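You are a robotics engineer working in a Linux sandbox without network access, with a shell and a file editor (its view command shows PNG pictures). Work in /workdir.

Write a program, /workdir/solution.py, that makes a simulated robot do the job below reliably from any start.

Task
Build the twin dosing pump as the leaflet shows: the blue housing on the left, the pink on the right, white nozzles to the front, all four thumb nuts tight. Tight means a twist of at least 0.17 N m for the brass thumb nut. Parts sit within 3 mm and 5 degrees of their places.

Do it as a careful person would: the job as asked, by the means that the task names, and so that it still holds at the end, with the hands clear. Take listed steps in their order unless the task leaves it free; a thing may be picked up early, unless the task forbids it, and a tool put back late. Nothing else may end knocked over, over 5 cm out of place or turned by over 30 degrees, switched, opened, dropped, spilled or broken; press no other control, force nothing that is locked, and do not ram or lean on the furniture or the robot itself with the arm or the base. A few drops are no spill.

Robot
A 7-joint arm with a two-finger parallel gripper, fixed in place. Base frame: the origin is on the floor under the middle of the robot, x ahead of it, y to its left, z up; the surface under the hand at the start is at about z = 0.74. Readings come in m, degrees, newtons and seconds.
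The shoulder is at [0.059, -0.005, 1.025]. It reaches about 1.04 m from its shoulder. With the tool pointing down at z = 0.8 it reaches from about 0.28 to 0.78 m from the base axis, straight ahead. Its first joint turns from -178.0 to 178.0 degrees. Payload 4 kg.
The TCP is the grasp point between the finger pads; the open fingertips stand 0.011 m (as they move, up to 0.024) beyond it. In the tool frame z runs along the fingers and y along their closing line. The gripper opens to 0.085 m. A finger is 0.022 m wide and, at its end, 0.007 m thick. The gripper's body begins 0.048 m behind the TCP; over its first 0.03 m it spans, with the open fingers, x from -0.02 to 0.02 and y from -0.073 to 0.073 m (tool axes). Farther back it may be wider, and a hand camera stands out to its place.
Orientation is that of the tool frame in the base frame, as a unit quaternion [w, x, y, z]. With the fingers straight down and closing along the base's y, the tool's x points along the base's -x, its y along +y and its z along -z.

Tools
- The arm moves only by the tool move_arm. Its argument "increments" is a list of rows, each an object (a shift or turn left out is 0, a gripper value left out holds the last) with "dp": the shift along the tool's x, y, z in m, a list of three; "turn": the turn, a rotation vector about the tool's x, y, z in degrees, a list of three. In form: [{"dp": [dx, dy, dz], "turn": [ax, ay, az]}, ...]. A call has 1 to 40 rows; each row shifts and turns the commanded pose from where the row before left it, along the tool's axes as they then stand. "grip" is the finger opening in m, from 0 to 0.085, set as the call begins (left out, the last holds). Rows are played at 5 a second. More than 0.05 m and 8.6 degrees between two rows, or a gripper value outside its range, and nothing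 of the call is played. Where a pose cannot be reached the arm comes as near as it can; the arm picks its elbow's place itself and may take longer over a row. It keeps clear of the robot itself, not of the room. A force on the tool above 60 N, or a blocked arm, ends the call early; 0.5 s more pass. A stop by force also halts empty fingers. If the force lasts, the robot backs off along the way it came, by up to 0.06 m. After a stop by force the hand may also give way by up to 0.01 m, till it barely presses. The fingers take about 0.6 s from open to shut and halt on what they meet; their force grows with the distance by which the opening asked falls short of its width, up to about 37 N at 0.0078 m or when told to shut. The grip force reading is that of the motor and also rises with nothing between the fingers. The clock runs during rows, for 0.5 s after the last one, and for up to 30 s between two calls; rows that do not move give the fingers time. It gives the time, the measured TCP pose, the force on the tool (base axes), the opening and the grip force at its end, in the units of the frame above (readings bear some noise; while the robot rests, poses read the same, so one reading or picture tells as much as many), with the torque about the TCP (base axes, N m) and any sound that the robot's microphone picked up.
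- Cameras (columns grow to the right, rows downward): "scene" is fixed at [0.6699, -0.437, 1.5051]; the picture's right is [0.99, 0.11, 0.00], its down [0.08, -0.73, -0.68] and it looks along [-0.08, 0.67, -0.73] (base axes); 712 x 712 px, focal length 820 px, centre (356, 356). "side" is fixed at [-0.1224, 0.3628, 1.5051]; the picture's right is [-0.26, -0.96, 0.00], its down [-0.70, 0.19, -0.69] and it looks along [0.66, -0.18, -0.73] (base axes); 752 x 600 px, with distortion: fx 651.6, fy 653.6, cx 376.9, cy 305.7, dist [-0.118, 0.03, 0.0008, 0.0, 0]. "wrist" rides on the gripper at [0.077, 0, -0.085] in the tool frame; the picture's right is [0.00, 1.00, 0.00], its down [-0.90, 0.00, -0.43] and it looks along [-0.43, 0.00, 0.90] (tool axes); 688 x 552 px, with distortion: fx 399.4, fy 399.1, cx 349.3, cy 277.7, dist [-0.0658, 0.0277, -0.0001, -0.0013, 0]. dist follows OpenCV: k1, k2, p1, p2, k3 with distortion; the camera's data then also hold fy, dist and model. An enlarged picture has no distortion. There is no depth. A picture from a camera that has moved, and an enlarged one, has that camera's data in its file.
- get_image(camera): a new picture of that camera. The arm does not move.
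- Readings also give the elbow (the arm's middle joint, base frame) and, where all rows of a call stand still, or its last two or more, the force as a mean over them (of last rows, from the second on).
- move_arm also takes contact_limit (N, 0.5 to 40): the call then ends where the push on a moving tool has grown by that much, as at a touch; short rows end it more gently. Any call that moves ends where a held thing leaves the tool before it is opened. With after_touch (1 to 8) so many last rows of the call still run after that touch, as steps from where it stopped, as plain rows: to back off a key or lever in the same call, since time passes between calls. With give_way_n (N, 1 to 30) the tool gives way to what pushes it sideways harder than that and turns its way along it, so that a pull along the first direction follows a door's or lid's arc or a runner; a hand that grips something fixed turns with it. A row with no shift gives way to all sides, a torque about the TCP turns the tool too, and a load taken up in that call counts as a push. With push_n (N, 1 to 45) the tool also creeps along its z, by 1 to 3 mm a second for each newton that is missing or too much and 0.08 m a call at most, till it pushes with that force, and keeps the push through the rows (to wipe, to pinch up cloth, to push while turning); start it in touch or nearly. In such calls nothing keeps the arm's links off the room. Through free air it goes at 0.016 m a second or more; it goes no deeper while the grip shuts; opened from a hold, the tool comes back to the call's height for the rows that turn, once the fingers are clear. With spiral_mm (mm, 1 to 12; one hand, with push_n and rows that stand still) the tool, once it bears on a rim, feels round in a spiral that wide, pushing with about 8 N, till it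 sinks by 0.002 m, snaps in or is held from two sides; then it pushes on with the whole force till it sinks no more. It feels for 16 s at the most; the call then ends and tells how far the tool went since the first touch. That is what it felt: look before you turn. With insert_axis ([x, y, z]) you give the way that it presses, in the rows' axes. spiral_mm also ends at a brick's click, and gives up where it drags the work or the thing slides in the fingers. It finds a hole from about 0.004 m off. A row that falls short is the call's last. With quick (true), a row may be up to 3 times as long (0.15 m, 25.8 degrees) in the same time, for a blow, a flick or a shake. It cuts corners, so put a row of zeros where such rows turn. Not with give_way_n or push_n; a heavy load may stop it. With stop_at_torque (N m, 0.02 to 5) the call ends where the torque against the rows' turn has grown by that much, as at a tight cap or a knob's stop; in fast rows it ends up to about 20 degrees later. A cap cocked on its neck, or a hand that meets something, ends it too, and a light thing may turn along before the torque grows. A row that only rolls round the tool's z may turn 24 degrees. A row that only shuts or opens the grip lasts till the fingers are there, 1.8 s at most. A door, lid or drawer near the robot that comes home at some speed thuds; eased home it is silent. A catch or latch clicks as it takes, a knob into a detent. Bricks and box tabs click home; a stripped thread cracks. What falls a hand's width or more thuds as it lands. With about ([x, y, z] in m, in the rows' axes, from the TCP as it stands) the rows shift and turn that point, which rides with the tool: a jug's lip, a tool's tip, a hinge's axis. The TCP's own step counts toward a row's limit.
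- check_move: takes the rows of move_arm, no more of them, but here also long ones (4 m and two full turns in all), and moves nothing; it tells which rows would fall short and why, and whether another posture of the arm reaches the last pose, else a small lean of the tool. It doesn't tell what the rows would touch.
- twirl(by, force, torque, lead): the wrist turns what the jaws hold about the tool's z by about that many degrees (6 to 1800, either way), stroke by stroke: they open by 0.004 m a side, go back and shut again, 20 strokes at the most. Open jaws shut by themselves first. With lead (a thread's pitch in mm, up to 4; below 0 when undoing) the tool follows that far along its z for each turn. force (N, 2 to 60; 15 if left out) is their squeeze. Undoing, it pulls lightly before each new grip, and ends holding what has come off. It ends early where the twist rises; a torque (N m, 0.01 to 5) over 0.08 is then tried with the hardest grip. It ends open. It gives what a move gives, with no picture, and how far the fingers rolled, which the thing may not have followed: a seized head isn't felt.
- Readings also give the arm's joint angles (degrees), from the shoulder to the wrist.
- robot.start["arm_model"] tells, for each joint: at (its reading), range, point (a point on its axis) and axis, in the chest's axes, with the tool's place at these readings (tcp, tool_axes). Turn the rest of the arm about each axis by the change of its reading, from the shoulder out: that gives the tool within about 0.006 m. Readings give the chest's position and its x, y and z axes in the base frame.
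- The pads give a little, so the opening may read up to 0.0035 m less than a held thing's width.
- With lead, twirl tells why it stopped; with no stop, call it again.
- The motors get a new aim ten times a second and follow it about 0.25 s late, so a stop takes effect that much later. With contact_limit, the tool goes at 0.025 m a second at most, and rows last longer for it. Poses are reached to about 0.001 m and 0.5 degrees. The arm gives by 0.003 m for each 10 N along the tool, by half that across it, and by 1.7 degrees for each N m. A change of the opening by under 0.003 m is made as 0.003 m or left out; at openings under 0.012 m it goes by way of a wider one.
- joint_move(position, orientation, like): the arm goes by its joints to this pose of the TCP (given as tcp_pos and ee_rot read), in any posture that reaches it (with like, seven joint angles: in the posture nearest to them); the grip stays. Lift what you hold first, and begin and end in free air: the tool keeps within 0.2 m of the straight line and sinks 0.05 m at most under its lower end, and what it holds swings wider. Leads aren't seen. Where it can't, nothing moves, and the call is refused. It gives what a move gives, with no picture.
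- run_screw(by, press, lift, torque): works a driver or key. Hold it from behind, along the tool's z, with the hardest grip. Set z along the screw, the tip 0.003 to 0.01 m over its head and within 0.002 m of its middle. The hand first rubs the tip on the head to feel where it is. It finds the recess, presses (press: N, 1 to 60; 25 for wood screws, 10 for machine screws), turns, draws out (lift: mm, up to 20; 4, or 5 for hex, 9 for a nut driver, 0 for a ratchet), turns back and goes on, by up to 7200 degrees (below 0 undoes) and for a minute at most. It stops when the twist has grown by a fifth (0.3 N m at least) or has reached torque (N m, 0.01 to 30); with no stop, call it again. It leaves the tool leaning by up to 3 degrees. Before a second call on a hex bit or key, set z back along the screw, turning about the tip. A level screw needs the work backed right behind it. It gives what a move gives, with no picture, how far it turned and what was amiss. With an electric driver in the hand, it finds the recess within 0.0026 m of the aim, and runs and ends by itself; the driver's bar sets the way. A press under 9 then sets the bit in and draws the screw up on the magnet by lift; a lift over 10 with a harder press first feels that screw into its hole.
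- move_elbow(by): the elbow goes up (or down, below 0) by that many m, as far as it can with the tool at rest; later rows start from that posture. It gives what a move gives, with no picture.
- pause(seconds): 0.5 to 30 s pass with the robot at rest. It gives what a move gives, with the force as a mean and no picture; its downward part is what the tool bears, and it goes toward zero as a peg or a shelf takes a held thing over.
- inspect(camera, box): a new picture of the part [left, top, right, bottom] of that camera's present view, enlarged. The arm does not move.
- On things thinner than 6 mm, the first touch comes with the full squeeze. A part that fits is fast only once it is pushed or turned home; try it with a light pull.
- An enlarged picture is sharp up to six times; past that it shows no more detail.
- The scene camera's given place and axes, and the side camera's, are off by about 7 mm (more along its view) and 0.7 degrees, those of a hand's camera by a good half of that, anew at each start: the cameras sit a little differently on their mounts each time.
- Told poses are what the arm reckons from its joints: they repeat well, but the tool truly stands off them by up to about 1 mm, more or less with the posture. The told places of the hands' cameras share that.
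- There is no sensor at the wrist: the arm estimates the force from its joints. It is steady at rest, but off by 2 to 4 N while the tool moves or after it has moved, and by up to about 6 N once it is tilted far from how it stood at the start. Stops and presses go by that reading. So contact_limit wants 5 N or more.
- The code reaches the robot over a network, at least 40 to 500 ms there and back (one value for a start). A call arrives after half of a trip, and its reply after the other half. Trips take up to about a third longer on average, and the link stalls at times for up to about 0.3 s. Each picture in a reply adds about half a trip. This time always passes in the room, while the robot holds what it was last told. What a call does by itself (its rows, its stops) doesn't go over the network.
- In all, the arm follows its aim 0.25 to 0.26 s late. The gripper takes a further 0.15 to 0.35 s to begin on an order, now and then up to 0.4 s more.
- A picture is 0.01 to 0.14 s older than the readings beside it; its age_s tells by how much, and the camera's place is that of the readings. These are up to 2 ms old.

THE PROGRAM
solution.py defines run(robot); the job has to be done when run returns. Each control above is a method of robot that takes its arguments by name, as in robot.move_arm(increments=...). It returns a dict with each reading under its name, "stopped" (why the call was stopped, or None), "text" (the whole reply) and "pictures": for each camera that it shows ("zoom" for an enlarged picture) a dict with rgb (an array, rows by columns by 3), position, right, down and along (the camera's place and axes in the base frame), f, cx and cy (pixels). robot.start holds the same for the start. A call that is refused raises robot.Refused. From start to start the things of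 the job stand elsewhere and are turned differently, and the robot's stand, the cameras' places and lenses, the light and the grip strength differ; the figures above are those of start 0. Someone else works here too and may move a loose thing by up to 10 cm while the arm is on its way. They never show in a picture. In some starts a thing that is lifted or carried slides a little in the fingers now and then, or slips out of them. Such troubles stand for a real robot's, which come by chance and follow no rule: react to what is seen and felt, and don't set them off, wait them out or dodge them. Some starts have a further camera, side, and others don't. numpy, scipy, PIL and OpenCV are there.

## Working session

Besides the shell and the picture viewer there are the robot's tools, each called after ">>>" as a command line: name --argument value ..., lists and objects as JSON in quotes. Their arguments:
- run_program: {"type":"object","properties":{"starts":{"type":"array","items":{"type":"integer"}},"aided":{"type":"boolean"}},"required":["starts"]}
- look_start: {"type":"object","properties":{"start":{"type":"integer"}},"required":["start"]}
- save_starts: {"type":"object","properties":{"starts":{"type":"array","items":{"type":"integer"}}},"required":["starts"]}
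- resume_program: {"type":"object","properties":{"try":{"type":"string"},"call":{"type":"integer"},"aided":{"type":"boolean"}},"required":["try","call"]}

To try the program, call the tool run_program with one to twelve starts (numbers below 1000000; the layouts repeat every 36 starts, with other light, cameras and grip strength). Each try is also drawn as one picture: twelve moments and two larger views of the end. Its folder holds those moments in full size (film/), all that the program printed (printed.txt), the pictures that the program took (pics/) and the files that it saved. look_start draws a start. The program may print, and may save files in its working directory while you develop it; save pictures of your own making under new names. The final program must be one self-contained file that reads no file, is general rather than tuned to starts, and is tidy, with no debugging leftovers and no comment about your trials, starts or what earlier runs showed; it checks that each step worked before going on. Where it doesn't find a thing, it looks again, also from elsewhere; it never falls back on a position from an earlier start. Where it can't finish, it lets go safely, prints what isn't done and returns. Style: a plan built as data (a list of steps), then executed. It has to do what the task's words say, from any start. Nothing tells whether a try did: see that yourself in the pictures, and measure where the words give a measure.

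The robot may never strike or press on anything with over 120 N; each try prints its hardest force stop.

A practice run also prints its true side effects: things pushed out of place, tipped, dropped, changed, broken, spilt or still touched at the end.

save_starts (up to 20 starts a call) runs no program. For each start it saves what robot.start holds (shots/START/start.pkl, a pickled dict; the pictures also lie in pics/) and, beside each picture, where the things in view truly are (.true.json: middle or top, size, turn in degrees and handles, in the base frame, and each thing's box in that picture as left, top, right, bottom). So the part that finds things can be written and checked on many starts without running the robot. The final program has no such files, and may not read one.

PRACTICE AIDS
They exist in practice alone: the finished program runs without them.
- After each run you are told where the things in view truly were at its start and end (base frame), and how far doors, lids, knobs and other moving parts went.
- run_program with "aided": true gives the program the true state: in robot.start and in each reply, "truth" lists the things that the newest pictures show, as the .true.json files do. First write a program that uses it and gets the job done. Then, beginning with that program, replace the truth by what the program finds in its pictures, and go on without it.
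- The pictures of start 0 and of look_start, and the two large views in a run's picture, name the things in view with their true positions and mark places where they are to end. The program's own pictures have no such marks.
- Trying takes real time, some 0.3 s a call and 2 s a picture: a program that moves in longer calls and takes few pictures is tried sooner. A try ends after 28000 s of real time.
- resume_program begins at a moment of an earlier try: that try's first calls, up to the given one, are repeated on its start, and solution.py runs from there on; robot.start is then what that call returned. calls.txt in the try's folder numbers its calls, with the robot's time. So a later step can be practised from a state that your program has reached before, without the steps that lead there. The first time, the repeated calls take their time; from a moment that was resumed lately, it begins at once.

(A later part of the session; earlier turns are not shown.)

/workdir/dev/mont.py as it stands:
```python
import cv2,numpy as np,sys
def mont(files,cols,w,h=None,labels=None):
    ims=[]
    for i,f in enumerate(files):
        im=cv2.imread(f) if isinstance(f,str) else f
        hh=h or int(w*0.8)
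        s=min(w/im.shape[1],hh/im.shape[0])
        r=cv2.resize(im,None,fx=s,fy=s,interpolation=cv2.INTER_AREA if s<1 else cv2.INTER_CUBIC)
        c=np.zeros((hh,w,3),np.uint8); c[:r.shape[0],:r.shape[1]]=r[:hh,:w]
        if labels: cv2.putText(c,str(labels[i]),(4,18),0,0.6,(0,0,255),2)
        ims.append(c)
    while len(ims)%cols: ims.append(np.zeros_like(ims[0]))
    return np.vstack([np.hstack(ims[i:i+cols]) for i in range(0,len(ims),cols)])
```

```bash
cd /workdir; ls runs | tail -30; cd runs/031_start121; ls | head -20; grep -n "roller 3 of the right\|roller 4 of the right\|RETRY" log.txt | head -30; tail -80 log.txt | cut -c1-220
```

```text
027_start22
027_start27
027_start5
027_start9
028_start9
029_start27
030_start108
030_start109
030_start110
030_start112
030_start114
030_start116
030_start117
030_start118
030_start120
030_start121
030_start122
030_start123
031_start121
031_start124
031_start125
031_start126
031_start127
031_start128
031_start129
031_start130
031_start131
031_start132
031_start134
031_start135
calls.txt
ex01.jpg
ex01.pkl
film
film.png
fit001.jpg
fit002.jpg
fit003.jpg
fit004.jpg
fit005.jpg
fit006.jpg
fit007.jpg
fit008.jpg
fit009.jpg
fit010.jpg
fit011.jpg
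fit012.jpg
fit013.jpg
fit014.jpg
fit015.jpg
266:[540.8] landed roller 3 of the right rotor Landing(yaw=np.int64(0), drop=10.5, cost=3.594313902980714) -0.19 [1.1, 1.1, 0.6]
269:[547.6] seat roller 3 of the right rotor [ 0.01  0.26  0.15  0.    0.   -0.  ]
270:[547.6] do roller 3 of the right rotor DONE joints [34.6, 38.4, -1.5, 81.8, 1.1, 59.7, -30.8] [ 0.07 59.53] cpu 11.6
285:[600.3] landed roller 4 of the right rotor Landing(yaw=np.int64(330), drop=10.5, cost=5.241661357003824) 11.23 [-0.1, 1.8, -0.5]
289:[615.8] seat roller 4 of the right rotor [ 0.  0.  0.  0.  0. -0.]
290:[615.8] TROUBLE in do the roller 4 of the right rotor is not in its seat
291:[615.8] RETRY Trouble the roller 4 of the right rotor is not in its seat
305:[655.7] retrieve RETRIEVED roller 4 of the right rotor in seat cpu 20.9
307:[655.7] seat roller 4 of the right rotor [  2.2    1.21   0.41   0.     0.   126.55]
308:[655.7] do roller 4 of the right rotor DONE joints [29.8, 37.6, -21.4, 66.6, 21.7, 83.7, 55.6] [ 9.37 81.21] cpu 21.0
341:[725.7] RETRY Trouble the right rotor cannot be made out
346:[733.9] RETRY Trouble the right rotor cannot be made out
351:[742.1] RETRY Trouble the right rotor cannot be made out
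356:[750.3] RETRY Trouble the right rotor cannot be made out
361:[758.7] RETRY Trouble the right rotor cannot be made out
366:[767.0] RETRY Trouble the right rotor cannot be made out
371:[775.2] RETRY Trouble the right rotor cannot be made out
376:[783.4] RETRY Trouble the right rotor cannot be made out
[622.3]   lead 0.54 [389.5  249.98 841.58] 0.70/89/89 78
[655.7]   ex 1
[655.7] examine roller 0.97/176/281 [496.96 275.73 804.74] 0 True
[655.7] search found cpu 20.9
[655.7] retrieve RETRIEVED roller 4 of the right rotor in seat cpu 20.9
[655.7]   fit133 follow_part shape [-0.14  0.1   0.53 -0.01 -0.02  0.04] 0.90/81 [496.8 275.8 805.3] 129.9
[655.7] seat roller 4 of the right rotor [  2.2    1.21   0.41   0.     0.   126.55]
[655.7] do roller 4 of the right rotor DONE joints [29.8, 37.6, -21.4, 66.6, 21.7, 83.7, 55.6] [ 9.37 81.21] cpu 21.0
[655.7] hold roller cage twist 18 tilt 0 rel [ 0.    0.   32.08] w 14.9 cost 0.2 cpu 0.2
[663.0]   fit134 look_at roller cage [-0.47 -0.39  0.16 -0.04 -0.01 -0.  ] 0.99/155 [367.  480.7 744.1] 45.0
[663.0] hold roller cage twist 18 tilt 0 rel [ 0.    0.   32.08] w 14.9 cost 0.2 cpu 0.2
[672.0] feel left 0.2 [1.3, 1.6, 1.1]  cpu 0.0
[672.0]   fit135 look_at roller cage [-0.05  0.47  0.06  0.03 -0.03  0.01] 0.99/122 [366.9 481.2 744. ] 45.0
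[674.1] feel left 1.0 [-0.2, 2.1, 0.7]  cpu 0.0
[676.2] feel left 0.7 [-0.3, 1.7, 1.0]  cpu 0.0
[679.0] set_grip 0 -> 14.9 33.5 N [-0.3, 1.7, 1.1] cpu 0.0
[680.8]   fit136 locate_held roller cage [-0.4   0.58 -0.07  0.18  0.01 -0.03] 0.93/83 [366.2 480.8 773.4] 44.9
[685.0]   fit137 locate_held roller cage [ 0.07 -0.01 -0.18  0.03  0.01 -0.1 ] 1.00/84 [344.4 253.4 874.6] 5.9
[685.0]   fit138 follow_drive drive [ 0.32  0.28 -0.47 -0.    0.    0.19] 0.88/120 [437.9 286.9 739.5] 6.3
[685.0]   fit139 follow_part shape [-0.05  0.25  0.28  0.05 -0.02  0.97] 0.63/463 [382.6 281.2 797.2] 7.0
[688.7]   fit140 locate_held roller cage [-0.13  0.    0.21  0.05 -0.07  0.08] 0.93/83 [382.1 280.8 834.1] 6.9
[693.0] feel left 1.3 [0.9, 2.3, 4.4]  cpu 0.0
[693.0] landed cage of the left rotor Landing(yaw=np.int64(0), drop=0, cost=0.05200235960951687) -0.23 [0.9, 2.3, 4.4]
[695.5] set_grip 18.9 -> 18.5 0.1 N [0.6, 2.5, 1.9] cpu 0.0
[699.1]   fit141 follow_part shape [ 0.23  0.27 -0.14 -0.02 -0.01 -0.04] 0.98/123 [382.8 281.4 820.9] 6.9
[699.1] seat cage of the left rotor [ 0.23  0.27 -0.14  0.    0.   -0.04]
[699.1] do cage of the left rotor DONE joints [34.9, 26.7, -8.4, 103.1, 4.9, 50.4, -8.5] [ 0.02 50.05] cpu 1.5
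[699.1] hold roller cage twist -19 tilt 0 rel [ 0.    0.   32.08] w 14.9 cost 0.3 cpu 0.2
[704.0]   fit142 look_at roller cage [-0.67  0.01 -0.   -0.01 -0.02  0.02] 0.98/155 [649.9 198.2 744. ] 45.0
[704.0] hold roller cage twist -4 tilt 0 rel [ 0.    0.   32.08] w 14.9 cost 0.3 cpu 0.2
[712.9] feel left 0.4 [0.6, 0.9, -0.1]  cpu 0.0
[712.9]   fit143 look_at roller cage [-0.13  0.27 -0.19  0.04 -0.1  -0.02] 0.98/119 [649.8 198.5 743.8] 45.0
[715.1] feel left 0.9 [1.0, 1.7, 0.6]  cpu 0.0
[717.2] feel left 0.4 [0.2, 1.4, -0.4]  cpu 0.0
[719.9] set_grip 0 -> 14.9 33.9 N [0.3, 1.6, -0.2] cpu 0.0
[721.7]   fit144 locate_held roller cage [-0.3   0.04 -0.31  0.13 -0.03 -0.2 ] 0.95/85 [649.7 198.5 773.6] 45.0
[725.7]   fit145 locate_held roller cage [-0.04  0.01  0.07  0.18 -0.06  0.05] 0.92/85 [472.3 251.1 874.3] 93.4
[725.7]   fit146 follow_drive drive [-0.2  -0.21 -0.69 -0.   -0.   -0.1 ] 0.71/204 [437.8 286.7 739.3] 6.2
[725.7]   fit147 follow_part shape [-0.07 -0.02  0.19  0.07 -0.02 -0.22] 0.32/466 [493.6 292.7 796.5] 3.2
[725.7] TROUBLE in do the right rotor cannot be made out
[725.7] RETRY Trouble the right rotor cannot be made out
[733.9]   fit148 locate_held roller cage [ 0.08  0.01 -0.13 -0.14  0.1   0.04] 0.94/85 [452.6 313.6 875.3] 3.6
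[733.9]   fit149 follow_drive drive [ 0.12 -0.01 -0.42 -0.   -0.01 -0.04] 0.76/223 [437.9 286.7 739.5] 6.2
[733.9]   fit150 follow_part shape [-0.63 -0.43  0.05  0.01 -0.02  1.93] 0.32/455 [493.2 292.3 796.7] 5.3
[733.9] TROUBLE in do the right rotor cannot be made out
[733.9] RETRY Trouble the right rotor cannot be made out
[742.1]   fit151 locate_held roller cage [-0.06 -0.01  0.12  0.12 -0.06  0.01] 0.91/85 [472.8 250.9 875.1] 93.3
[742.1]   fit152 follow_drive drive [-0.    0.07 -0.82 -0.   -0.    0.02] 0.70/202 [437.9 286.8 739.1] 6.2
[742.1]   fit153 follow_part shape [-0.24 -0.14  0.17  0.05 -0.03  0.35] 0.29/468 [493.5 292.7 796.4] 3.8
[742.1] TROUBLE in do the right rotor cannot be made out
[742.1] RETRY Trouble the right rotor cannot be made out
[750.3]   fit154 locate_held roller cage [ 0.04  0.01 -0.11 -0.12  0.02  0.06] 0.96/85 [452.3 314.3 874.8] 3.4
[750.3]   fit155 follow_drive drive [-0.07  0.07 -0.39 -0.   -0.01 -0.01] 0.79/222 [437.8 286.8 739.6] 6.2
[750.3]   fit156 follow_part shape [-0.56 -0.42  0.02  0.02 -0.01  1.66] 0.32/455 [493.2 292.4 796.7] 5.1
[750.3] TROUBLE in do the right rotor cannot be made out
[750.3] RETRY Trouble the right rotor cannot be made out
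[758.7]   fit157 locate_held roller cage [-0.04 -0.01  0.11  0.12 -0.03 -0.  ] 0.91/85 [472.9 250.6 875. ] 93.5
[758.7]   fit158 follow_drive drive [-0.08 -0.1  -0.4  -0.   -0.    0.01] 0.71/204 [437.7 286.7 739.6] 6.2
[758.7]   fit159 follow_part shape [-0.04 -0.01  0.2   0.07 -0.01 -0.28] 0.31/463 [493.6 292.8 796.8] 3.2
[758.7] TROUBLE in do the right rotor cannot be made out
[758.7] RETRY Trouble the right rotor cannot be made out
[767.0]   fit160 locate_held roller cage [ 0.04  0.01 -0.11 -0.1   0.03  0.05] 0.96/85 [451.9 314.2 875.4] 3.4
[767.0]   fit161 follow_drive drive [-0.18  0.22 -0.25 -0.   -0.01 -0.01] 0.77/220 [437.5 287.  739.7] 6.2
[767.0]   fit162 follow_part shape [-0.54 -0.44  0.01  0.01 -0.01  1.5 ] 0.34/455 [492.9 292.5 796.8] 4.9
[767.0] TROUBLE in do the right rotor cannot be made out
[767.0] RETRY Trouble the right rotor cannot be made out
[775.2]   fit163 locate_held roller cage [-0.04 -0.01  0.13  0.09 -0.03 -0.  ] 0.91/85 [472.6 251.1 875. ] 93.0
[775.2]   fit164 follow_drive drive [ 0.57 -0.26 -0.68 -0.01 -0.   -0.01] 0.65/219 [438.1 286.7 739.3] 6.2
[775.2]   fit165 follow_part shape [-0.07 -0.05  0.2   0.06 -0.02 -0.32] 0.31/465 [494.  292.7 796.6] 3.1
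[775.2] TROUBLE in do the right rotor cannot be made out
[775.2] RETRY Trouble the right rotor cannot be made out
[783.4]   fit166 locate_held roller cage [ 0.04  0.02 -0.1  -0.16  0.04  0.03] 0.96/85 [452.8 314.1 875.1] 3.4
[783.4]   fit167 follow_drive drive [-0.44  0.12 -0.38 -0.   -0.01  0.01] 0.74/217 [437.7 286.8 739.6] 6.2
[783.4]   fit168 follow_part shape [-0.62 -0.43  0.05  0.01 -0.03  1.97] 0.34/456 [493.  292.4 796.7] 5.4
[783.4] TROUBLE in do the right rotor cannot be made out
[783.4] RETRY Trouble the right rotor cannot be made out
[798.5] feel left 12.1 [0.5, 1.2, 1.1] STOP cpu 0.0
[798.5] release 0 -3 0.0 [55.4, 50.4, -12.5, 82.6, 12.7, 48.5, -12.1]
[800.9] set_grip 24.9 -> 25.7 0.1 N [0.3, 1.2, 0.6] cpu 0.0
[804.5] set_down  cpu 0.4
```

```bash
cd /workdir/dev; cat debug.py; cat runlib.py; cat lib.py; cat t_proof.py; cat build.py
```

```text
# ================= development hooks
import pickle, sys, time, os, traceback
np.set_printoptions(precision=2, suppress=True, linewidth=170)
_LOG = open('log.txt', 'w'); _N = [0]; _JOB = [None]
def note(*a):
    t = _JOB[0].hand.reply.get('t') if _JOB[0] else 0
    print(f'[{t}]', *a, file=_LOG, flush=True)
_fit = fit
def fit(shape, pose, views, spread, reaches=(1.5, 0.8, 0.4), expected=None, axes=np.eye(3)):
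    f = _fit(shape, pose, views, spread, reaches, expected, axes)
    who = [sys._getframe(i).f_code.co_name for i in (1, 2, 3)]
    if any(w in QUIET for w in who): return f
    _N[0] += 1
    d = offset(f.pose, pose if expected is None else expected)
    d = np.concatenate([d[:3] @ axes, d[3:] @ axes])
    name = next((k.name for k in (DRIVE, ROTOR, ROLLER, CAGE, BLUE, PINK, NUT) if k.shape is shape), 'shape')
    note(f'  fit{_N[0]}', who[1] if who[0] in ('locate', 'settle') else who[0], name, d, f'{f.share:.2f}/{f.count}', (f.pose[:3, 3] * 1e3).round(1), round(yaw_of(f.pose), 1))
    v = max(views[::-1], key=lambda v: v.scale(f.pose[:3, 3]))
    im = v.rgb[:, :, ::-1].copy()
    for p in v.outline(shape, f.pose)[2]:
        cv2.circle(im, (int(round(p[0] * 16)), int(round(p[1] * 16))), 24, (0, 255, 0), -1, cv2.LINE_AA, 4)
    cv2.imwrite(f'fit{_N[0]:03d}.jpg', im, [cv2.IMWRITE_JPEG_QUALITY, 80])
    return f
QUIET = ('detect', 'detect_drive', 'detect_trays', 'stray_fits', 'triangulate', 'fit_stray')
_init = Job.__init__
def _init2(self, robot):
    _init(self, robot); _JOB[0] = self
Job.__init__ = _init2
def _trace(cls, name, show):
    f = getattr(cls, name)
    def g(self, *a, **k):
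        t0 = time.process_time()
        try: r = f(self, *a, **k)
        except Exception as e:
            if not getattr(e, 'seen', False): note('TROUBLE in', name, e if isinstance(e, Trouble) else 'BUG ' + traceback.format_exc()); e.seen = True
            raise
        if show: note(name, show(self, a, r), f'cpu {time.process_time() - t0:.1f}')
        return r
    setattr(cls, name, g)
def _hold(self, a, r):
    t = r.tool
    return f'{a[0].kind.name} twist {self.hand.twist(t):.0f} tilt {turn_of(pointing(heading_of(t)).T @ t[:3, :3])[1]:.0f} rel {(inverse(t) @ a[0].pose)[:3, 3] * 1e3} w {r.width} cost {r.cost:.1f}'
_trace(Planner, 'hold', _hold)
_trace(Job, 'do', lambda s, a, r: f'{a[0].name} DONE joints {s.hand.reply["joint angles"]} {s.hand.wrist(s.hand.pose)}')
_trace(Job, 'calibrate', lambda s, a, r: offset(s.eyes.correction, np.eye(4)))
_trace(Hand, 'set_grip', lambda s, a, r: f'{a[0]} -> {r:.1f} {s.reply["finger_force"]} N {s.reply["force"]}')
_trace(Hand, 'feel', lambda s, a, r: f'left {r:.1f} {s.reply["force"]} {"STOP" if s.reply["stopped"] else ""}')
_trace(Job, 'find_front', lambda s, a, r: f'{s.bench.drive[:3, 3] * 1e3} {yaw_of(s.bench.drive):.1f}')
_trace(Job, 'survey', lambda s, a, r: f'trays {len(s.bench.trays)} leaflet {s.bench.leaflet is not None} ' + str({k.name: sum(t.kind is k for t in s.bench.loose) for k in PARTS}))
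_trace(Job, 'set_down', lambda s, a, r: '')
_trace(Job, 'get_bearings', None)
_trace(Hand, 'can_travel', None)
def _spy(name, show):
    f = globals()[name]
    def g(*a, **k):
        r = f(*a, **k); note('  ', name, show(a, r)); return r
    globals()[name] = g
_spy('label_contrast', lambda a, r: f'{r:.2f}')
_spy('facing', lambda a, r: f'{r:.2f}')
_spy('calibrate', lambda a, r: np.array(r[2]))
_confirm = Job.confirm
def _confirm2(self, thing):
    before = [(t, t.pose) for t in self.bench.loose]
    _confirm(self, thing); note('   confirm', thing.kind.name, len(self.bench.loose) > len(before), *[f'SHIFTED {offset(t.pose, p)}' for t, p in before if t.pose is not p])
Job.confirm = _confirm2
_follow = Hand.follow
def _follow2(self, *a, **k):
    r = _follow(self, *a, **k)
    if r and 'contact_limit' not in k: note('STOPPED', r, self.reply['force'], self.reply['grip_width'], self.reply['tcp_pos'])
    if 'sound' in self.reply or 'heard' in self.reply: note('SOUND', self.reply.get('sound'), self.reply.get('heard'))
    return r
Hand.follow = _follow2
_insist = Job.insist
def _insist2(self, action, *a):
    if time.time() - _T0 > LIMIT: raise Trouble('dev time limit')
    return _insist(self, action, *a)
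Job.insist = _insist2
_T0, LIMIT = time.time(), 12000
_unwind = Hand.unwind
def _unwind2(self):
    j = self.joints; _unwind(self)
    if self.joints is not j: note('UNWOUND', j, self.joints)
Hand.unwind = _unwind2
_run = Hand.run
def _run2(self, poses, grip=None):
    try: _run(self, poses, grip)
    except Trouble:
        note('RUNFAIL', offset(self.pose, poses[-1]), self.joints, self.twist(poses[-1]), self.wrist(poses[-1]), self.reply['text'].splitlines()[-1][:200]); raise
Hand.run = _run2
_tri, _NEX = triangulate, [0]
def triangulate(kind, spot, views):
    F = _tri(kind, spot, views); f = F[0]; _NEX[0] += 1; ims = []
    for v in views:
        im = v.rgb[:, :, ::-1].copy()
        for p in v.outline(kind.allround, f.pose)[2]:
            cv2.circle(im, (int(round(p[0] * 16)), int(round(p[1] * 16))), 24, (0, 255, 0), -1, cv2.LINE_AA, 4)
        ims.append(cv2.resize(im, (400, 320), interpolation=cv2.INTER_AREA))
    cv2.imwrite(f'ex{_NEX[0]:02d}.jpg', np.hstack(ims))
    pickle.dump((kind.name, spot, [(cv2.imencode('.jpg', v.rgb, [1, 95])[1], v.pose, v.focal, v.centre, v.tool) for v in views], f.pose), open(f'ex{_NEX[0]:02d}.pkl', 'wb'))
    note('  ex', _NEX[0]); return F
_trace(Planner, 'stray_hold', _hold)
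_trace(Job, 'search', lambda s, a, r: 'found')
_trace(Job, 'retrieve', lambda s, a, r: f'RETRIEVED {a[0].name} {"in seat" if a[0] in s.bench.built else ""}')
_recover = Job.recover
def _recover2(self):
    had = self.held; _recover(self)
    if had and self.held is None: note('DROP', had.kind.name, self.stray * 1e3)
Job.recover = _recover2
from lib import *
import re,glob
def pic(d,n,corr):
    k=[c[0] for c in calls(d) if c[2] in('inspect','get_image')].index(n)
    f=sorted(glob.glob(f'{d}/pics/*.json'),key=lambda f:int(os.path.basename(f).split('_')[0])); f=[x for x in f if '/000_' not in x][k]
    p=json.load(open(f)); p['rgb']=cv2.imread(f[:-4]+'png')[:,:,::-1]
    v=View(p,corr); v.tool=v.told@inverse(MOUNT); return v
def calls(d):
    return [(int(l.split()[0]),float(l.split()[1]),l.split()[3]) for l in open(d+'/calls.txt') if l[0].isdigit()]
def nums(s): return np.array(s.split(),float)
def correction(d):
    l=[l for l in open(d+'/log.txt') if re.match(r'\[[\d.]+\] calibrate \[',l)][-1]
    return nudged(np.eye(4),nums(re.search(r'calibrate \[(.*?)\]',l).group(1)))
def fitline(l):
    m=re.match(r'\[([\d.]+)\]\s+fit(\d+) (\w+) (.*?) \[(.*?)\] ([\d.]+)/(\d+) \[(.*?)\] (\S+)',l)
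    if m: return dict(t=float(m[1]),n=int(m[2]),who=m[3],name=m[4],d=nums(m[5]),share=float(m[6]),pose=frame(nums(m[8])*MM,yaw=float(m[9])))
"""dev: load the parts as one namespace"""
import sys,pickle,json,time
sys.path.insert(0,'/workdir/dev')
import os
from itertools import combinations
_src=''.join(open('/workdir/dev/'+f).read() for f in ('p1_vision.py','p2_parts.py','p3_hand.py','p4_eyes.py','p4b_strays.py','p5_bench.py','p6_job.py') if os.path.exists('/workdir/dev/'+f))
open('/tmp/_all.py','w').write(_src)
exec(compile(_src,'/tmp/_all.py','exec'))
from mont import mont
np.set_printoptions(precision=2,suppress=True,linewidth=170)
def draw(view,items,img=None):
    im=view.rgb[:,:,::-1].copy() if img is None else img
    for it in items:
        shape,pose=it[:2]; col=it[2] if len(it)>2 else (0,255,0)
        _,_,px,_,_=view.outline(shape,pose)
        for p in px: cv2.circle(im,(int(round(p[0]*16)),int(round(p[1]*16))),14,col,-1,cv2.LINE_AA,4)
    return im
def boxes(view,shape,pose,im,col=(0,255,255)):
    for bp,half in shape.boxes:
        c=np.array(list(product((-1,1),repeat=3)))*half
        P=place(pose@bp,c)
        for i,j in combinations(range(8),2):
            if bin(i^j).count('1')==1:
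                L=P[i]+np.linspace(0,1,8)[:,None]*(P[j]-P[i])
                if (((L-view.pose[:3,3])@view.pose[:3,2])<0.02).any(): continue
                cv2.polylines(im,[np.clip(view.project(L)*16,-1e6,1e6).astype(np.int32)],False,col,1,cv2.LINE_AA,4)
    return im
def truth_pose(t):
    P=frame([t['centre'][0],t['centre'][1],t['foot_top_z'][0]],yaw=t['yaw'])
    if 'housing' in t['name']: P=P@frame([0,.0045,0])
    return P
from runlib import *
from multiprocessing import Pool
def go(d):
    corr=correction(d); L=open(d+'/log.txt').read().splitlines(); C=calls(d)
    F=[f for f in map(fitline,L) if f and f['who']=='follow_drive' and f['name']=='drive']
    done=[float(l[1:l.index(']')]) for l in L if ' DONE ' in l]
    out=[]
    for f in F:
        n=sum(t<f['t'] for t in done)
        if n<12 or f['t']>1600 and '121' in d: continue
        c=[c for c in C if c[2]=='get_image' and f['t']-.1<c[1]<f['t']+3][0]
        v=pic(d,c[0],corr); v.blockers.append((finger_shape(25), v.tool, 1.2*MM))
        row=[]
        for sh in ((0,0),(1,-1),(4,2),(-3,5),(12,-9)):
            j=Job.__new__(Job); j.bench=b=Bench(); b.drive=frame(f['pose'][:3,3]+[sh[0]*MM,sh[1]*MM,0],f['pose'][:3,:3])
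            for s in PLAN[:n]: b.built[s]=inverse(b.drive)@b.seat(s)
            best=0
            for s in [s for s in b.built if s.kind.radius>20][-2:]:
                steps,shape=b.group(s)
                r=fit(shape,b.drive@b.built[s],[v.behind((b.assembly(steps),b.drive,0.3*MM))],(0.7,0.7,0.5,0.1,0.1,2))
                best=max(best,r.share)
            row.append(best)
        out.append(row)
    return np.array(out)
with Pool(2) as p:
    D=sorted(glob.glob('/workdir/runs/030_start*')+glob.glob('/workdir/runs/026_start*'))
    R=p.map(go,D)
A=np.vstack(R); print(len(A)); print(np.percentile(A,[0,5,50,95,100],axis=0)); print(R[D.index('/workdir/runs/030_start121')])
import sys,re
parts=['p1_vision.py','p2_parts.py','p3_hand.py','p4_eyes.py','p4b_strays.py','p5_bench.py','p6_job.py']+[a+'.py' for a in sys.argv[1:]]
s=''.join(open('/workdir/dev/'+p).read() for p in parts)
if 'debug' not in sys.argv: s=re.sub(r'(?m)^ *note\(.*\n','',s)
open('/workdir/solution.py','w').write(s)
```

```bash
cd /workdir/runs/031_start121; sed -n 200,308p log.txt | cut -c1-200; cd /workdir/dev; python3 -c "
from mont import mont
import inspect; print(inspect.getsource(mont))"
```

```text
[385.4] set_grip 0 -> 13.9 33.9 N [-0.5, 1.4, 1.4] cpu 0.0
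[387.2]   fit94 locate_held roller [-0.11 -0.03 -0.38 -0.01  0.03  0.  ] 0.93/60 [248.3 544.5 773.8] 2.5
[391.9]   fit95 locate_held roller [ 0.08  0.01 -0.1  -0.05  0.03  0.  ] 0.83/60 [351.4 250.4 874.6] -53.4
[391.9]   fit96 follow_drive drive [-0.12  0.08 -0.24  0.    0.    0.04] 0.77/176 [437.7 286.9 739.7] 6.2
[391.9]   fit97 follow_part shape [ 0.09 -0.19  0.16  0.04  0.   -0.71] 0.70/403 [382.4 281.  797.1] 5.9
[395.7]   fit98 locate_held roller [-0.08 -0.02  0.13  0.07  0.02 -0.  ] 0.83/60 [384.1 263.9 833.8] -54.4
[400.5] feel left 0.3 [0.3, 1.0, 0.8]  cpu 0.0
[400.5] landed roller 4 of the left rotor Landing(yaw=np.int64(300), drop=10.5, cost=4.879665556805971) -0.08 [0.3, 1.0, 0.8]
[403.3] set_grip 18.0 -> 18.0 0.1 N [0.3, 1.0, 0.8] cpu 0.0
[406.9]   fit99 follow_part shape [ 0.23  0.2   0.1  -0.   -0.   -0.02] 0.98/65 [384.5 263.3 805.1] 5.9
[406.9] seat roller 4 of the left rotor [ 0.23  0.2   0.1   0.    0.   -0.02]
[406.9] do roller 4 of the left rotor DONE joints [33.3, 26.0, -7.5, 105.6, 4.2, 48.6, -22.0] [ 0.27 48.36] cpu 18.8
[406.9] hold roller twist 7 tilt 0 rel [ 0.    0.   31.09] w 14 cost 0.8 cpu 0.4
[412.1]   fit100 look_at roller [-0.18  0.44  0.04  0.01  0.01 -1.18] 0.97/93 [699.   90.2 744. ] -1.2
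[412.1] hold roller twist 6 tilt 0 rel [ 0.    0.   31.09] w 14 cost 0.8 cpu 0.4
[420.7] feel left 0.1 [-1.5, 1.2, 0.2]  cpu 0.0
[420.7]   fit101 look_at roller [-0.37 -0.33  0.06 -0.02  0.01 -0.  ] 0.92/93 [698.7  89.9 744. ] -1.2
[422.9] feel left 0.7 [-0.8, 1.8, 0.7]  cpu 0.0
[425.0] feel left 0.9 [0.6, 1.6, 0.0]  cpu 0.0
[427.5] set_grip 0 -> 13.7 33.6 N [0.7, 1.5, 0.5] cpu 0.0
[429.3]   fit102 locate_held roller [ 0.17  0.83  0.4  -0.07  0.01 -0.  ] 0.82/57 [699.1  90.3 773.4] -1.2
[434.0]   fit103 locate_held roller [-0.    0.03 -0.02  0.02 -0.    0.  ] 0.90/58 [515.3 260.4 875.2] 81.3
[434.0]   fit104 follow_drive drive [ 0.03 -0.35 -0.37 -0.   -0.01 -0.07] 0.77/231 [437.7 286.5 739.6] 6.1
[434.0]   fit105 follow_part shape [-0.07 -0.21  0.01 -0.   -0.03  0.04] 0.74/197 [493.8 292.7 796.8] 6.1
[437.7]   fit106 locate_held roller [ 0.04  0.01 -0.03 -0.04  0.06  0.  ] 0.95/58 [511.6 294.  833.5] 81.3
[444.1] feel left 1.7 [-2.3, 0.7, 5.1]  cpu 0.0
[444.1] landed roller 1 of the right rotor Landing(yaw=np.int64(75), drop=0, cost=0.7394905423833013) 0.1 [-2.3, 0.7, 5.1]
[446.8] set_grip 18.0 -> 17.5 0.1 N [-0.7, 1.3, 1.5] cpu 0.0
[450.4]   fit107 follow_part shape [ 0.34  0.44  0.25 -0.   -0.01 -0.16] 1.00/65 [512. 295. 805.] 5.9
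[450.4] seat roller 1 of the right rotor [ 0.34  0.44  0.25  0.    0.   -0.16]
[450.4] do roller 1 of the right rotor DONE joints [20.4, 42.4, -22.4, 80.4, 17.1, 60.7, 49.7] [ 0.1  58.95] cpu 2.1
[450.4] hold roller twist 2 tilt 0 rel [ 0.    0.   31.09] w 14 cost 0.8 cpu 0.4
[455.6]   fit108 confirm thumb nut [-1.45  0.33 -0.92  0.   -0.01 -0.48] 0.25/84 [498.1 -63.3 742.1] -1.0
[455.6]    confirm thumb nut False
[455.6]   fit109 look_at roller [-0.56  0.07  0.04  0.02  0.01  1.63] 0.97/93 [608.3 -21.1 740. ] 1.6
[455.6] hold roller twist 4 tilt 0 rel [ 0.    0.   31.09] w 14 cost 0.8 cpu 0.4
[465.1] feel left 0.2 [0.0, 1.6, 1.3]  cpu 0.0
[465.1]   fit110 look_at roller [-0.1   0.09  0.01  0.01 -0.   -0.  ] 0.98/93 [608.2 -21.  740. ] 1.6
[467.3] feel left 0.8 [0.4, 1.3, 0.9]  cpu 0.0
[469.4] feel left 0.3 [1.6, 1.6, -0.1]  cpu 0.0
[471.9] set_grip 0 -> 13.7 34.1 N [1.5, 1.7, -0.2] cpu 0.0
[473.7]   fit111 locate_held roller [ 0.08 -0.19  0.17 -0.01  0.05 -0.  ] 0.85/59 [608.5 -21.3 769.7] 1.6
[478.7]   fit112 locate_held roller [-0.05  0.    0.05  0.05 -0.03 -0.  ] 0.90/59 [479.5 255.3 874.9] 95.9
[478.7]   fit113 follow_drive drive [-0.03  0.2  -0.13 -0.   -0.02 -0.01] 0.73/260 [437.7 286.7 739.8] 6.1
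[478.7]   fit114 follow_part shape [-0.02  0.01 -0.04  0.02 -0.02 -0.2 ] 0.79/262 [493.7 292.9 797. ] 5.9
[482.5]   fit115 locate_held roller [ 0.05  0.01 -0.05 -0.02  0.03  0.  ] 0.95/59 [476.1 291.4 834.5] 95.9
[489.0] feel left 1.6 [-1.7, 0.3, 5.0]  cpu 0.0
[489.0] landed roller 2 of the right rotor Landing(yaw=np.int64(90), drop=0, cost=0.7221680678216126) -0.03 [-1.7, 0.3, 5.0]
[491.5] set_grip 18.0 -> 17.5 0.1 N [-1.0, 0.6, 0.8] cpu 0.0
[495.1]   fit116 follow_part shape [ 0.3   0.47  0.04 -0.01 -0.    0.1 ] 0.98/65 [476.1 291.5 805. ] 6.0
[495.1] seat roller 2 of the right rotor [0.3  0.47 0.04 0.   0.   0.1 ]
[495.1] do roller 2 of the right rotor DONE joints [20.6, 38.9, -23.4, 87.5, 17.0, 57.1, 47.4] [ 0.41 55.35] cpu 2.2
[495.1] hold roller twist -0 tilt 0 rel [ 0.    0.   31.09] w 14 cost 3.6 cpu 4.9
[504.8]   fit117 look_at roller [-0.01  0.45  0.03  0.01  0.01  0.12] 0.96/93 [700.4  16.5 744. ] 1.3
[504.8] hold roller twist -0 tilt 0 rel [ 0.    0.   31.09] w 14 cost 3.6 cpu 5.3
[518.3] feel left 0.3 [0.0, 1.4, -0.2]  cpu 0.0
[518.3]   fit118 look_at roller [-0.21  0.26 -0.05  0.01  0.   -0.  ] 0.91/93 [700.2  16.7 743.9] 1.3
[520.7] feel left 0.5 [1.0, 1.1, 0.3]  cpu 0.0
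[522.7] feel left 0.5 [-1.1, 1.5, 1.0]  cpu 0.0
[525.2] set_grip 0 -> 12.7 33.3 N [-1.0, 1.6, 1.4] cpu 0.0
[527.1]   fit119 locate_held roller [-0.35 -0.33  0.05 -0.06 -0.02 -0.  ] 0.83/53 [700.   17.1 773.4] 1.4
[532.2]   fit120 locate_held roller [ 0.06  0.01 -0.1   0.05 -0.01  0.  ] 0.79/53 [456.5 307.  875. ] 6.1
[532.2]   fit121 follow_drive drive [ 0.28 -0.05 -0.22 -0.   -0.01  0.02] 0.84/178 [438.  286.7 739.7] 6.1
[532.2]   fit122 follow_part shape [ 0.11  0.01 -0.01  0.01 -0.02 -0.48] 0.75/345 [494.1 292.9 796.9] 5.4
[535.9]   fit123 locate_held roller [-0.01  0.01  0.02 -0.05  0.02  0.  ] 0.81/53 [492.2 310.7 833.9] 5.6
[540.8] feel left 0.8 [1.1, 1.1, 0.6]  cpu 0.0
[540.8] landed roller 3 of the right rotor Landing(yaw=np.int64(0), drop=10.5, cost=3.594313902980714) -0.19 [1.1, 1.1, 0.6]
[543.6] set_grip 18.0 -> 18.0 0.1 N [0.6, 0.9, -0.2] cpu 0.0
[547.6]   fit124 follow_part shape [ 0.01  0.26  0.15 -0.01 -0.   -0.  ] 0.97/63 [492.4 311.1 805. ] 5.4
[547.6] seat roller 3 of the right rotor [ 0.01  0.26  0.15  0.    0.   -0.  ]
[547.6] do roller 3 of the right rotor DONE joints [34.6, 38.4, -1.5, 81.8, 1.1, 59.7, -30.8] [ 0.07 59.53] cpu 11.6
[547.6] hold roller twist 8 tilt 12 rel [-1.46  0.   30.94] w 14 cost 6.7 cpu 8.1
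[560.9]   fit125 look_at roller [-0.45  0.12 -0.02  0.01  0.02 -0.67] 1.00/93 [802.   98.6 743.9] -0.6
[560.9] hold roller twist 7 tilt 12 rel [-1.46 -0.   30.94] w 14 cost 6.7 cpu 8.2
[577.8] feel left 0.7 [-0.8, 2.3, 1.1]  cpu 0.0
[577.8]   fit126 look_at roller [ 0.05 -0.11 -0.02 -0.01  0.01  0.  ] 1.00/93 [802.1  98.4 743.9] -0.6
[580.0] feel left 0.7 [-0.2, 1.5, 0.8]  cpu 0.0
[582.2] feel left 0.6 [0.1, 1.3, 0.0]  cpu 0.0
[584.9] set_grip 0 -> 12.7 33.1 N [0.1, 1.3, 0.3] cpu 0.0
[586.7]   fit127 locate_held roller [-0.14 -0.14 -0.17 -0.06 -0.08 -0.05] 0.86/56 [801.8  98.5 773.6] -0.6
[592.0]   fit128 locate_held roller [ 0.11  0.03 -0.21 -0.06 -0.05 -0.05] 0.84/55 [460.8 280.5 874.4] -24.5
[592.0]   fit129 follow_drive drive [-0.36 -0.04 -0.08  0.   -0.   -0.01] 0.85/178 [437.6 286.6 739.9] 6.1
[592.0]   fit130 follow_part shape [-0.19 -0.24 -0.13  0.06 -0.   -2.04] 0.71/387 [493.6 292.6 797. ] 3.4
[595.7]   fit131 locate_held roller [-0.09 -0.03  0.18  0.1   0.11  0.08] 0.96/56 [494.4 274.7 833.8] -26.7
[600.3] feel left 11.2 [-0.1, 1.8, -0.5] STOP cpu 0.0
[600.3] landed roller 4 of the right rotor Landing(yaw=np.int64(330), drop=10.5, cost=5.241661357003824) 11.23 [-0.1, 1.8, -0.5]
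[609.4] WORKED IN -10.61 stopped in row 3: it sank and bears again, or is held from two sides; the commanded pose is now the measured one
[612.2] set_grip 18.0 -> 18.0 0.1 N [-1.1, 1.9, -0.1] cpu 0.0
[615.8]   fit132 follow_part shape [-0.18  0.55  0.54  0.01 -0.   -0.02] 0.17/78 [494.4 275.2 805.4] 3.3
[615.8] seat roller 4 of the right rotor [ 0.  0.  0.  0.  0. -0.]
[615.8] TROUBLE in do the roller 4 of the right rotor is not in its seat
[615.8] RETRY Trouble the roller 4 of the right rotor is not in its seat
[622.3]   lead 0.73 [495.53 275.   792.88] 1.00/61/91 5
[622.3]   lead 0.63 [503.3  276.73 821.88] 0.97/80/92 0
[622.3]   lead 0.62 [484.78 267.86 739.96] 0.00/0/89 164
[622.3]   lead 0.62 [484.78 267.86 739.96] 0.00/0/93 16
[622.3]   lead 0.62 [484.78 267.86 739.96] 0.00/0/90 162
[622.3]   lead 0.68 [381.     3.49 739.96] 0.51/57/94 131
[622.3]   lead 0.64 [289.2  215.52 739.96] 0.84/55/89 90
[622.3]   lead 0.52 [544.32 263.65 821.88] 0.65/89/89 87
[622.3]   lead 0.61 [324.82 131.81 739.96] 0.71/96/94 130
[622.3]   lead 0.54 [389.5  249.98 841.58] 0.70/89/89 78
[655.7]   ex 1
[655.7] examine roller 0.97/176/281 [496.96 275.73 804.74] 0 True
[655.7] search found cpu 20.9
[655.7] retrieve RETRIEVED roller 4 of the right rotor in seat cpu 20.9
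[655.7]   fit133 follow_part shape [-0.14  0.1   0.53 -0.01 -0.02  0.04] 0.90/81 [496.8 275.8 805.3] 129.9
[655.7] seat roller 4 of the right rotor [  2.2    1.21   0.41   0.     0.   126.55]
[655.7] do roller 4 of the right rotor DONE joints [29.8, 37.6, -21.4, 66.6, 21.7, 83.7, 55.6] [ 9.37 81.21] cpu 21.0
def mont(files,cols,w,h=None,labels=None):
    ims=[]
    for i,f in enumerate(files):
        im=cv2.imread(f) if isinstance(f,str) else f
        hh=h or int(w*0.8)
        s=min(w/im.shape[1],hh/im.shape[0])
        r=cv2.resize(im,None,fx=s,fy=s,interpolation=cv2.INTER_AREA if s<1 else cv2.INTER_CUBIC)
        c=np.zeros((hh,w,3),np.uint8); c[:r.shape[0],:r.shape[1]]=r[:hh,:w]
        if labels: cv2.putText(c,str(labels[i]),(4,18),0,0.6,(0,0,255),2)
        ims.append(c)
    while len(ims)%cols: ims.append(np.zeros_like(ims[0]))
    return np.vstack([np.hstack(ims[i:i+cols]) for i in range(0,len(ims),cols)])
```

```bash
cd /workdir/dev; python3 -c "
from mont import mont; import cv2
d='../runs/031_start121/'
n=[122,130,132,133,147,150]
cv2.imwrite('m1.png',mont([d+f'fit{i}.jpg' for i in n],3,560,450,n))"
```

```text
(no output)
```

View /workdir/dev/m1.png

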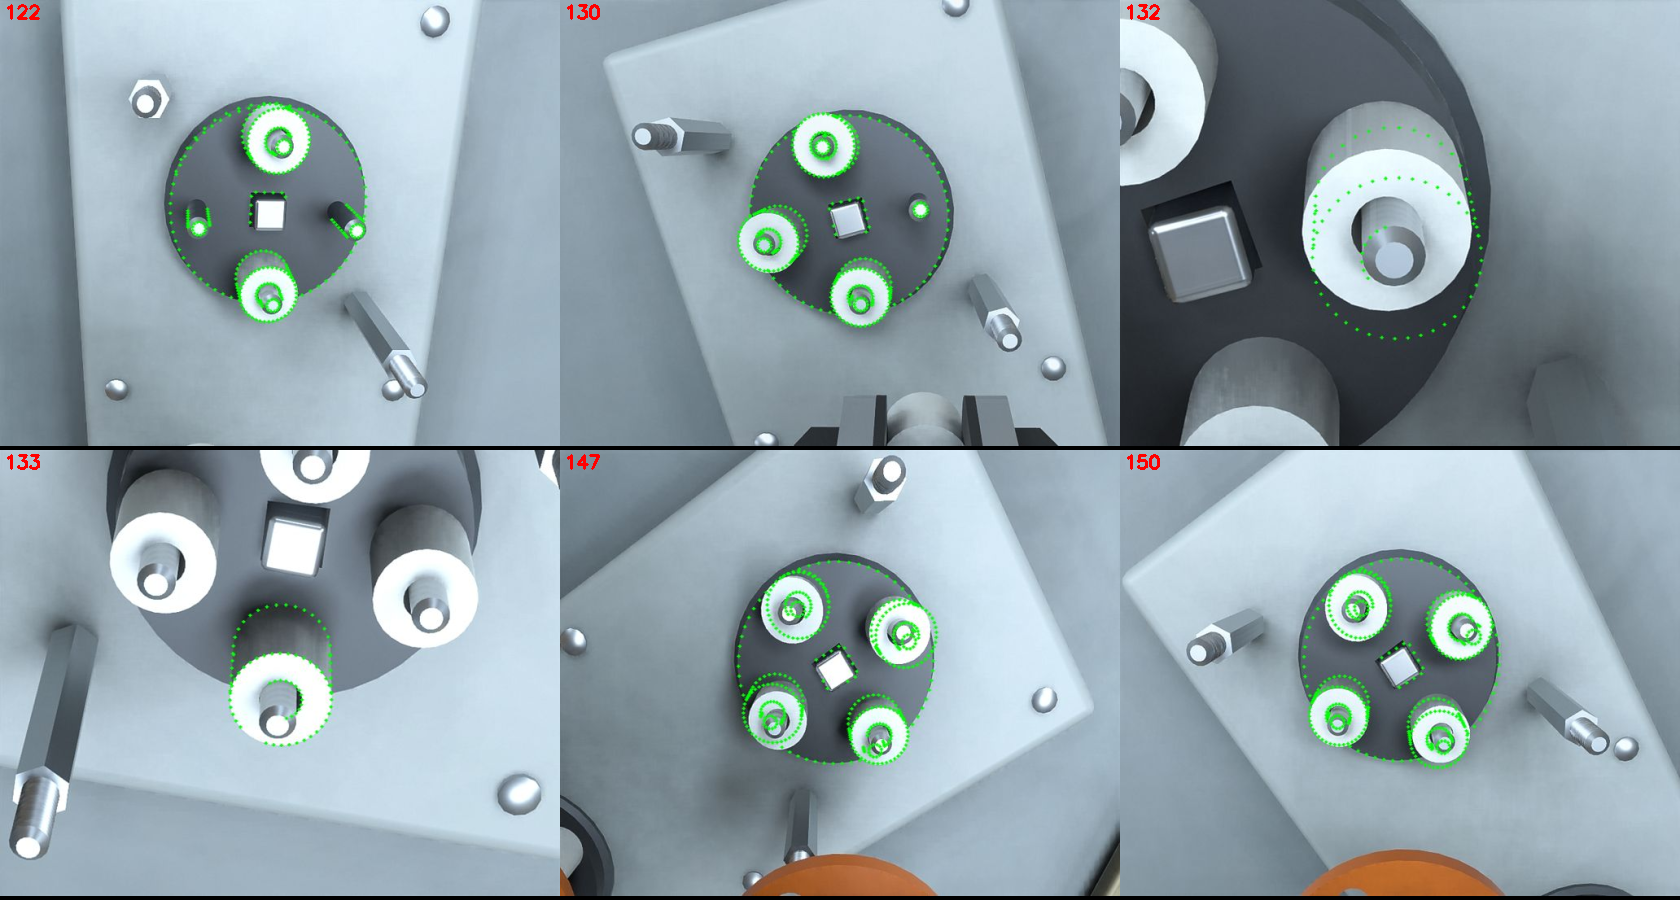

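```bash
cd /workdir/runs/031_start127; grep -n "STOPPED\|DROP\|SOUND" log.txt | cut -c1-260; grep -n -B14 -A4 "STOPPED" log.txt | cut -c1-200 | head -60; ls film | head -20
```

```text
131:[147.1] STOPPED stopped in row 13: the held thing left the tool; the commanded pose is now the measured one [0.5, -0.2, 0.5] 0.0288 [0.4667, 0.0516, 0.9115]
132:[147.1] SOUND None thud
136:[149.1] SOUND None thud
137:[149.1] DROP rotor [466.7   50.57 904.26]
117-[119.2] landed left rotor Landing(yaw=np.int64(270), drop=0, cost=0.4061826569459052) 0.55 [-1.2, -0.5, 3.9]
118-[121.7] set_grip 54.0 -> 54.0 0.1 N [0.3, -0.5, -0.1] cpu 0.0
119-[124.4]   fit62 follow_part shape [-0.4  -0.19  0.18  0.05 -0.06  0.19] 0.85/183 [605.9  61.  797.1] -162.9
120-[124.4] seat left rotor [-0.4  -0.19  0.18  0.    0.    0.19]
121-[124.4] do left rotor DONE joints [11.7, 42.4, 9.5, 80.1, -7.5, 58.3, 46.7] [ 0.04 58.01] cpu 1.9
122-[124.4] hold rotor twist -4 tilt 0 rel [ 0.    0.   22.34] w 50 cost 0.5 cpu 0.2
123-[128.4]   fit63 look_at rotor [-0.28 -0.61  0.12  0.1  -0.07  0.03] 0.88/216 [469.9 278.8 744.1] 0.3
124-[128.4] hold rotor twist -4 tilt 0 rel [ 0.    0.   22.34] w 50 cost 0.5 cpu 0.2
125-[134.3] feel left 0.7 [1.5, -0.4, 0.6]  cpu 0.0
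126-[134.3]   fit64 look_at rotor [ 0.05  0.17 -0.02  0.12 -0.03 -0.01] 0.92/216 [470. 279. 744.] 0.3
127-[136.0] feel left 0.4 [2.0, -0.5, 1.2]  cpu 0.0
128-[139.6] feel left 0.4 [1.4, -1.2, 0.6]  cpu 0.0
129-[142.2] set_grip 0 -> 49.6 37.9 N [1.3, -1.3, 0.7] cpu 0.0
130-[143.9]   fit65 locate_held rotor [-0.16  0.38 -0.24  0.03  0.22  0.06] 0.83/188 [469.6 278.9 773.6] 0.2
131:[147.1] STOPPED stopped in row 13: the held thing left the tool; the commanded pose is now the measured one [0.5, -0.2, 0.5] 0.0288 [0.4667, 0.0516, 0.9115]
132-[147.1] SOUND None thud
133-[147.1] RUNFAIL [ 0.1  56.6  13.66  0.44  0.13 -3.48] [16.9, 22.7, 13.5, 105.4, -6.6, 52.8, 43.3] 47.83178347385876 [ 0.37 49.76] stopped in row 13: the held thing left the tool; the commanded pos
134-[147.1] TROUBLE in do a move was stopped: stopped in row 13: the held thing left the tool; the commanded pose is now the measured one
135-[147.1] RETRY Trouble a move was stopped: stopped in row 13: the held thing left the tool; the commanded pose is now the measured one
00_0s.png
01_26s.png
02_65s.png
03_93s.png
04_119s.png
05_171s.png
06_220s.png
07_312s.png
08_390s.png
09_492s.png
10_688s.png
11_765s.png
```

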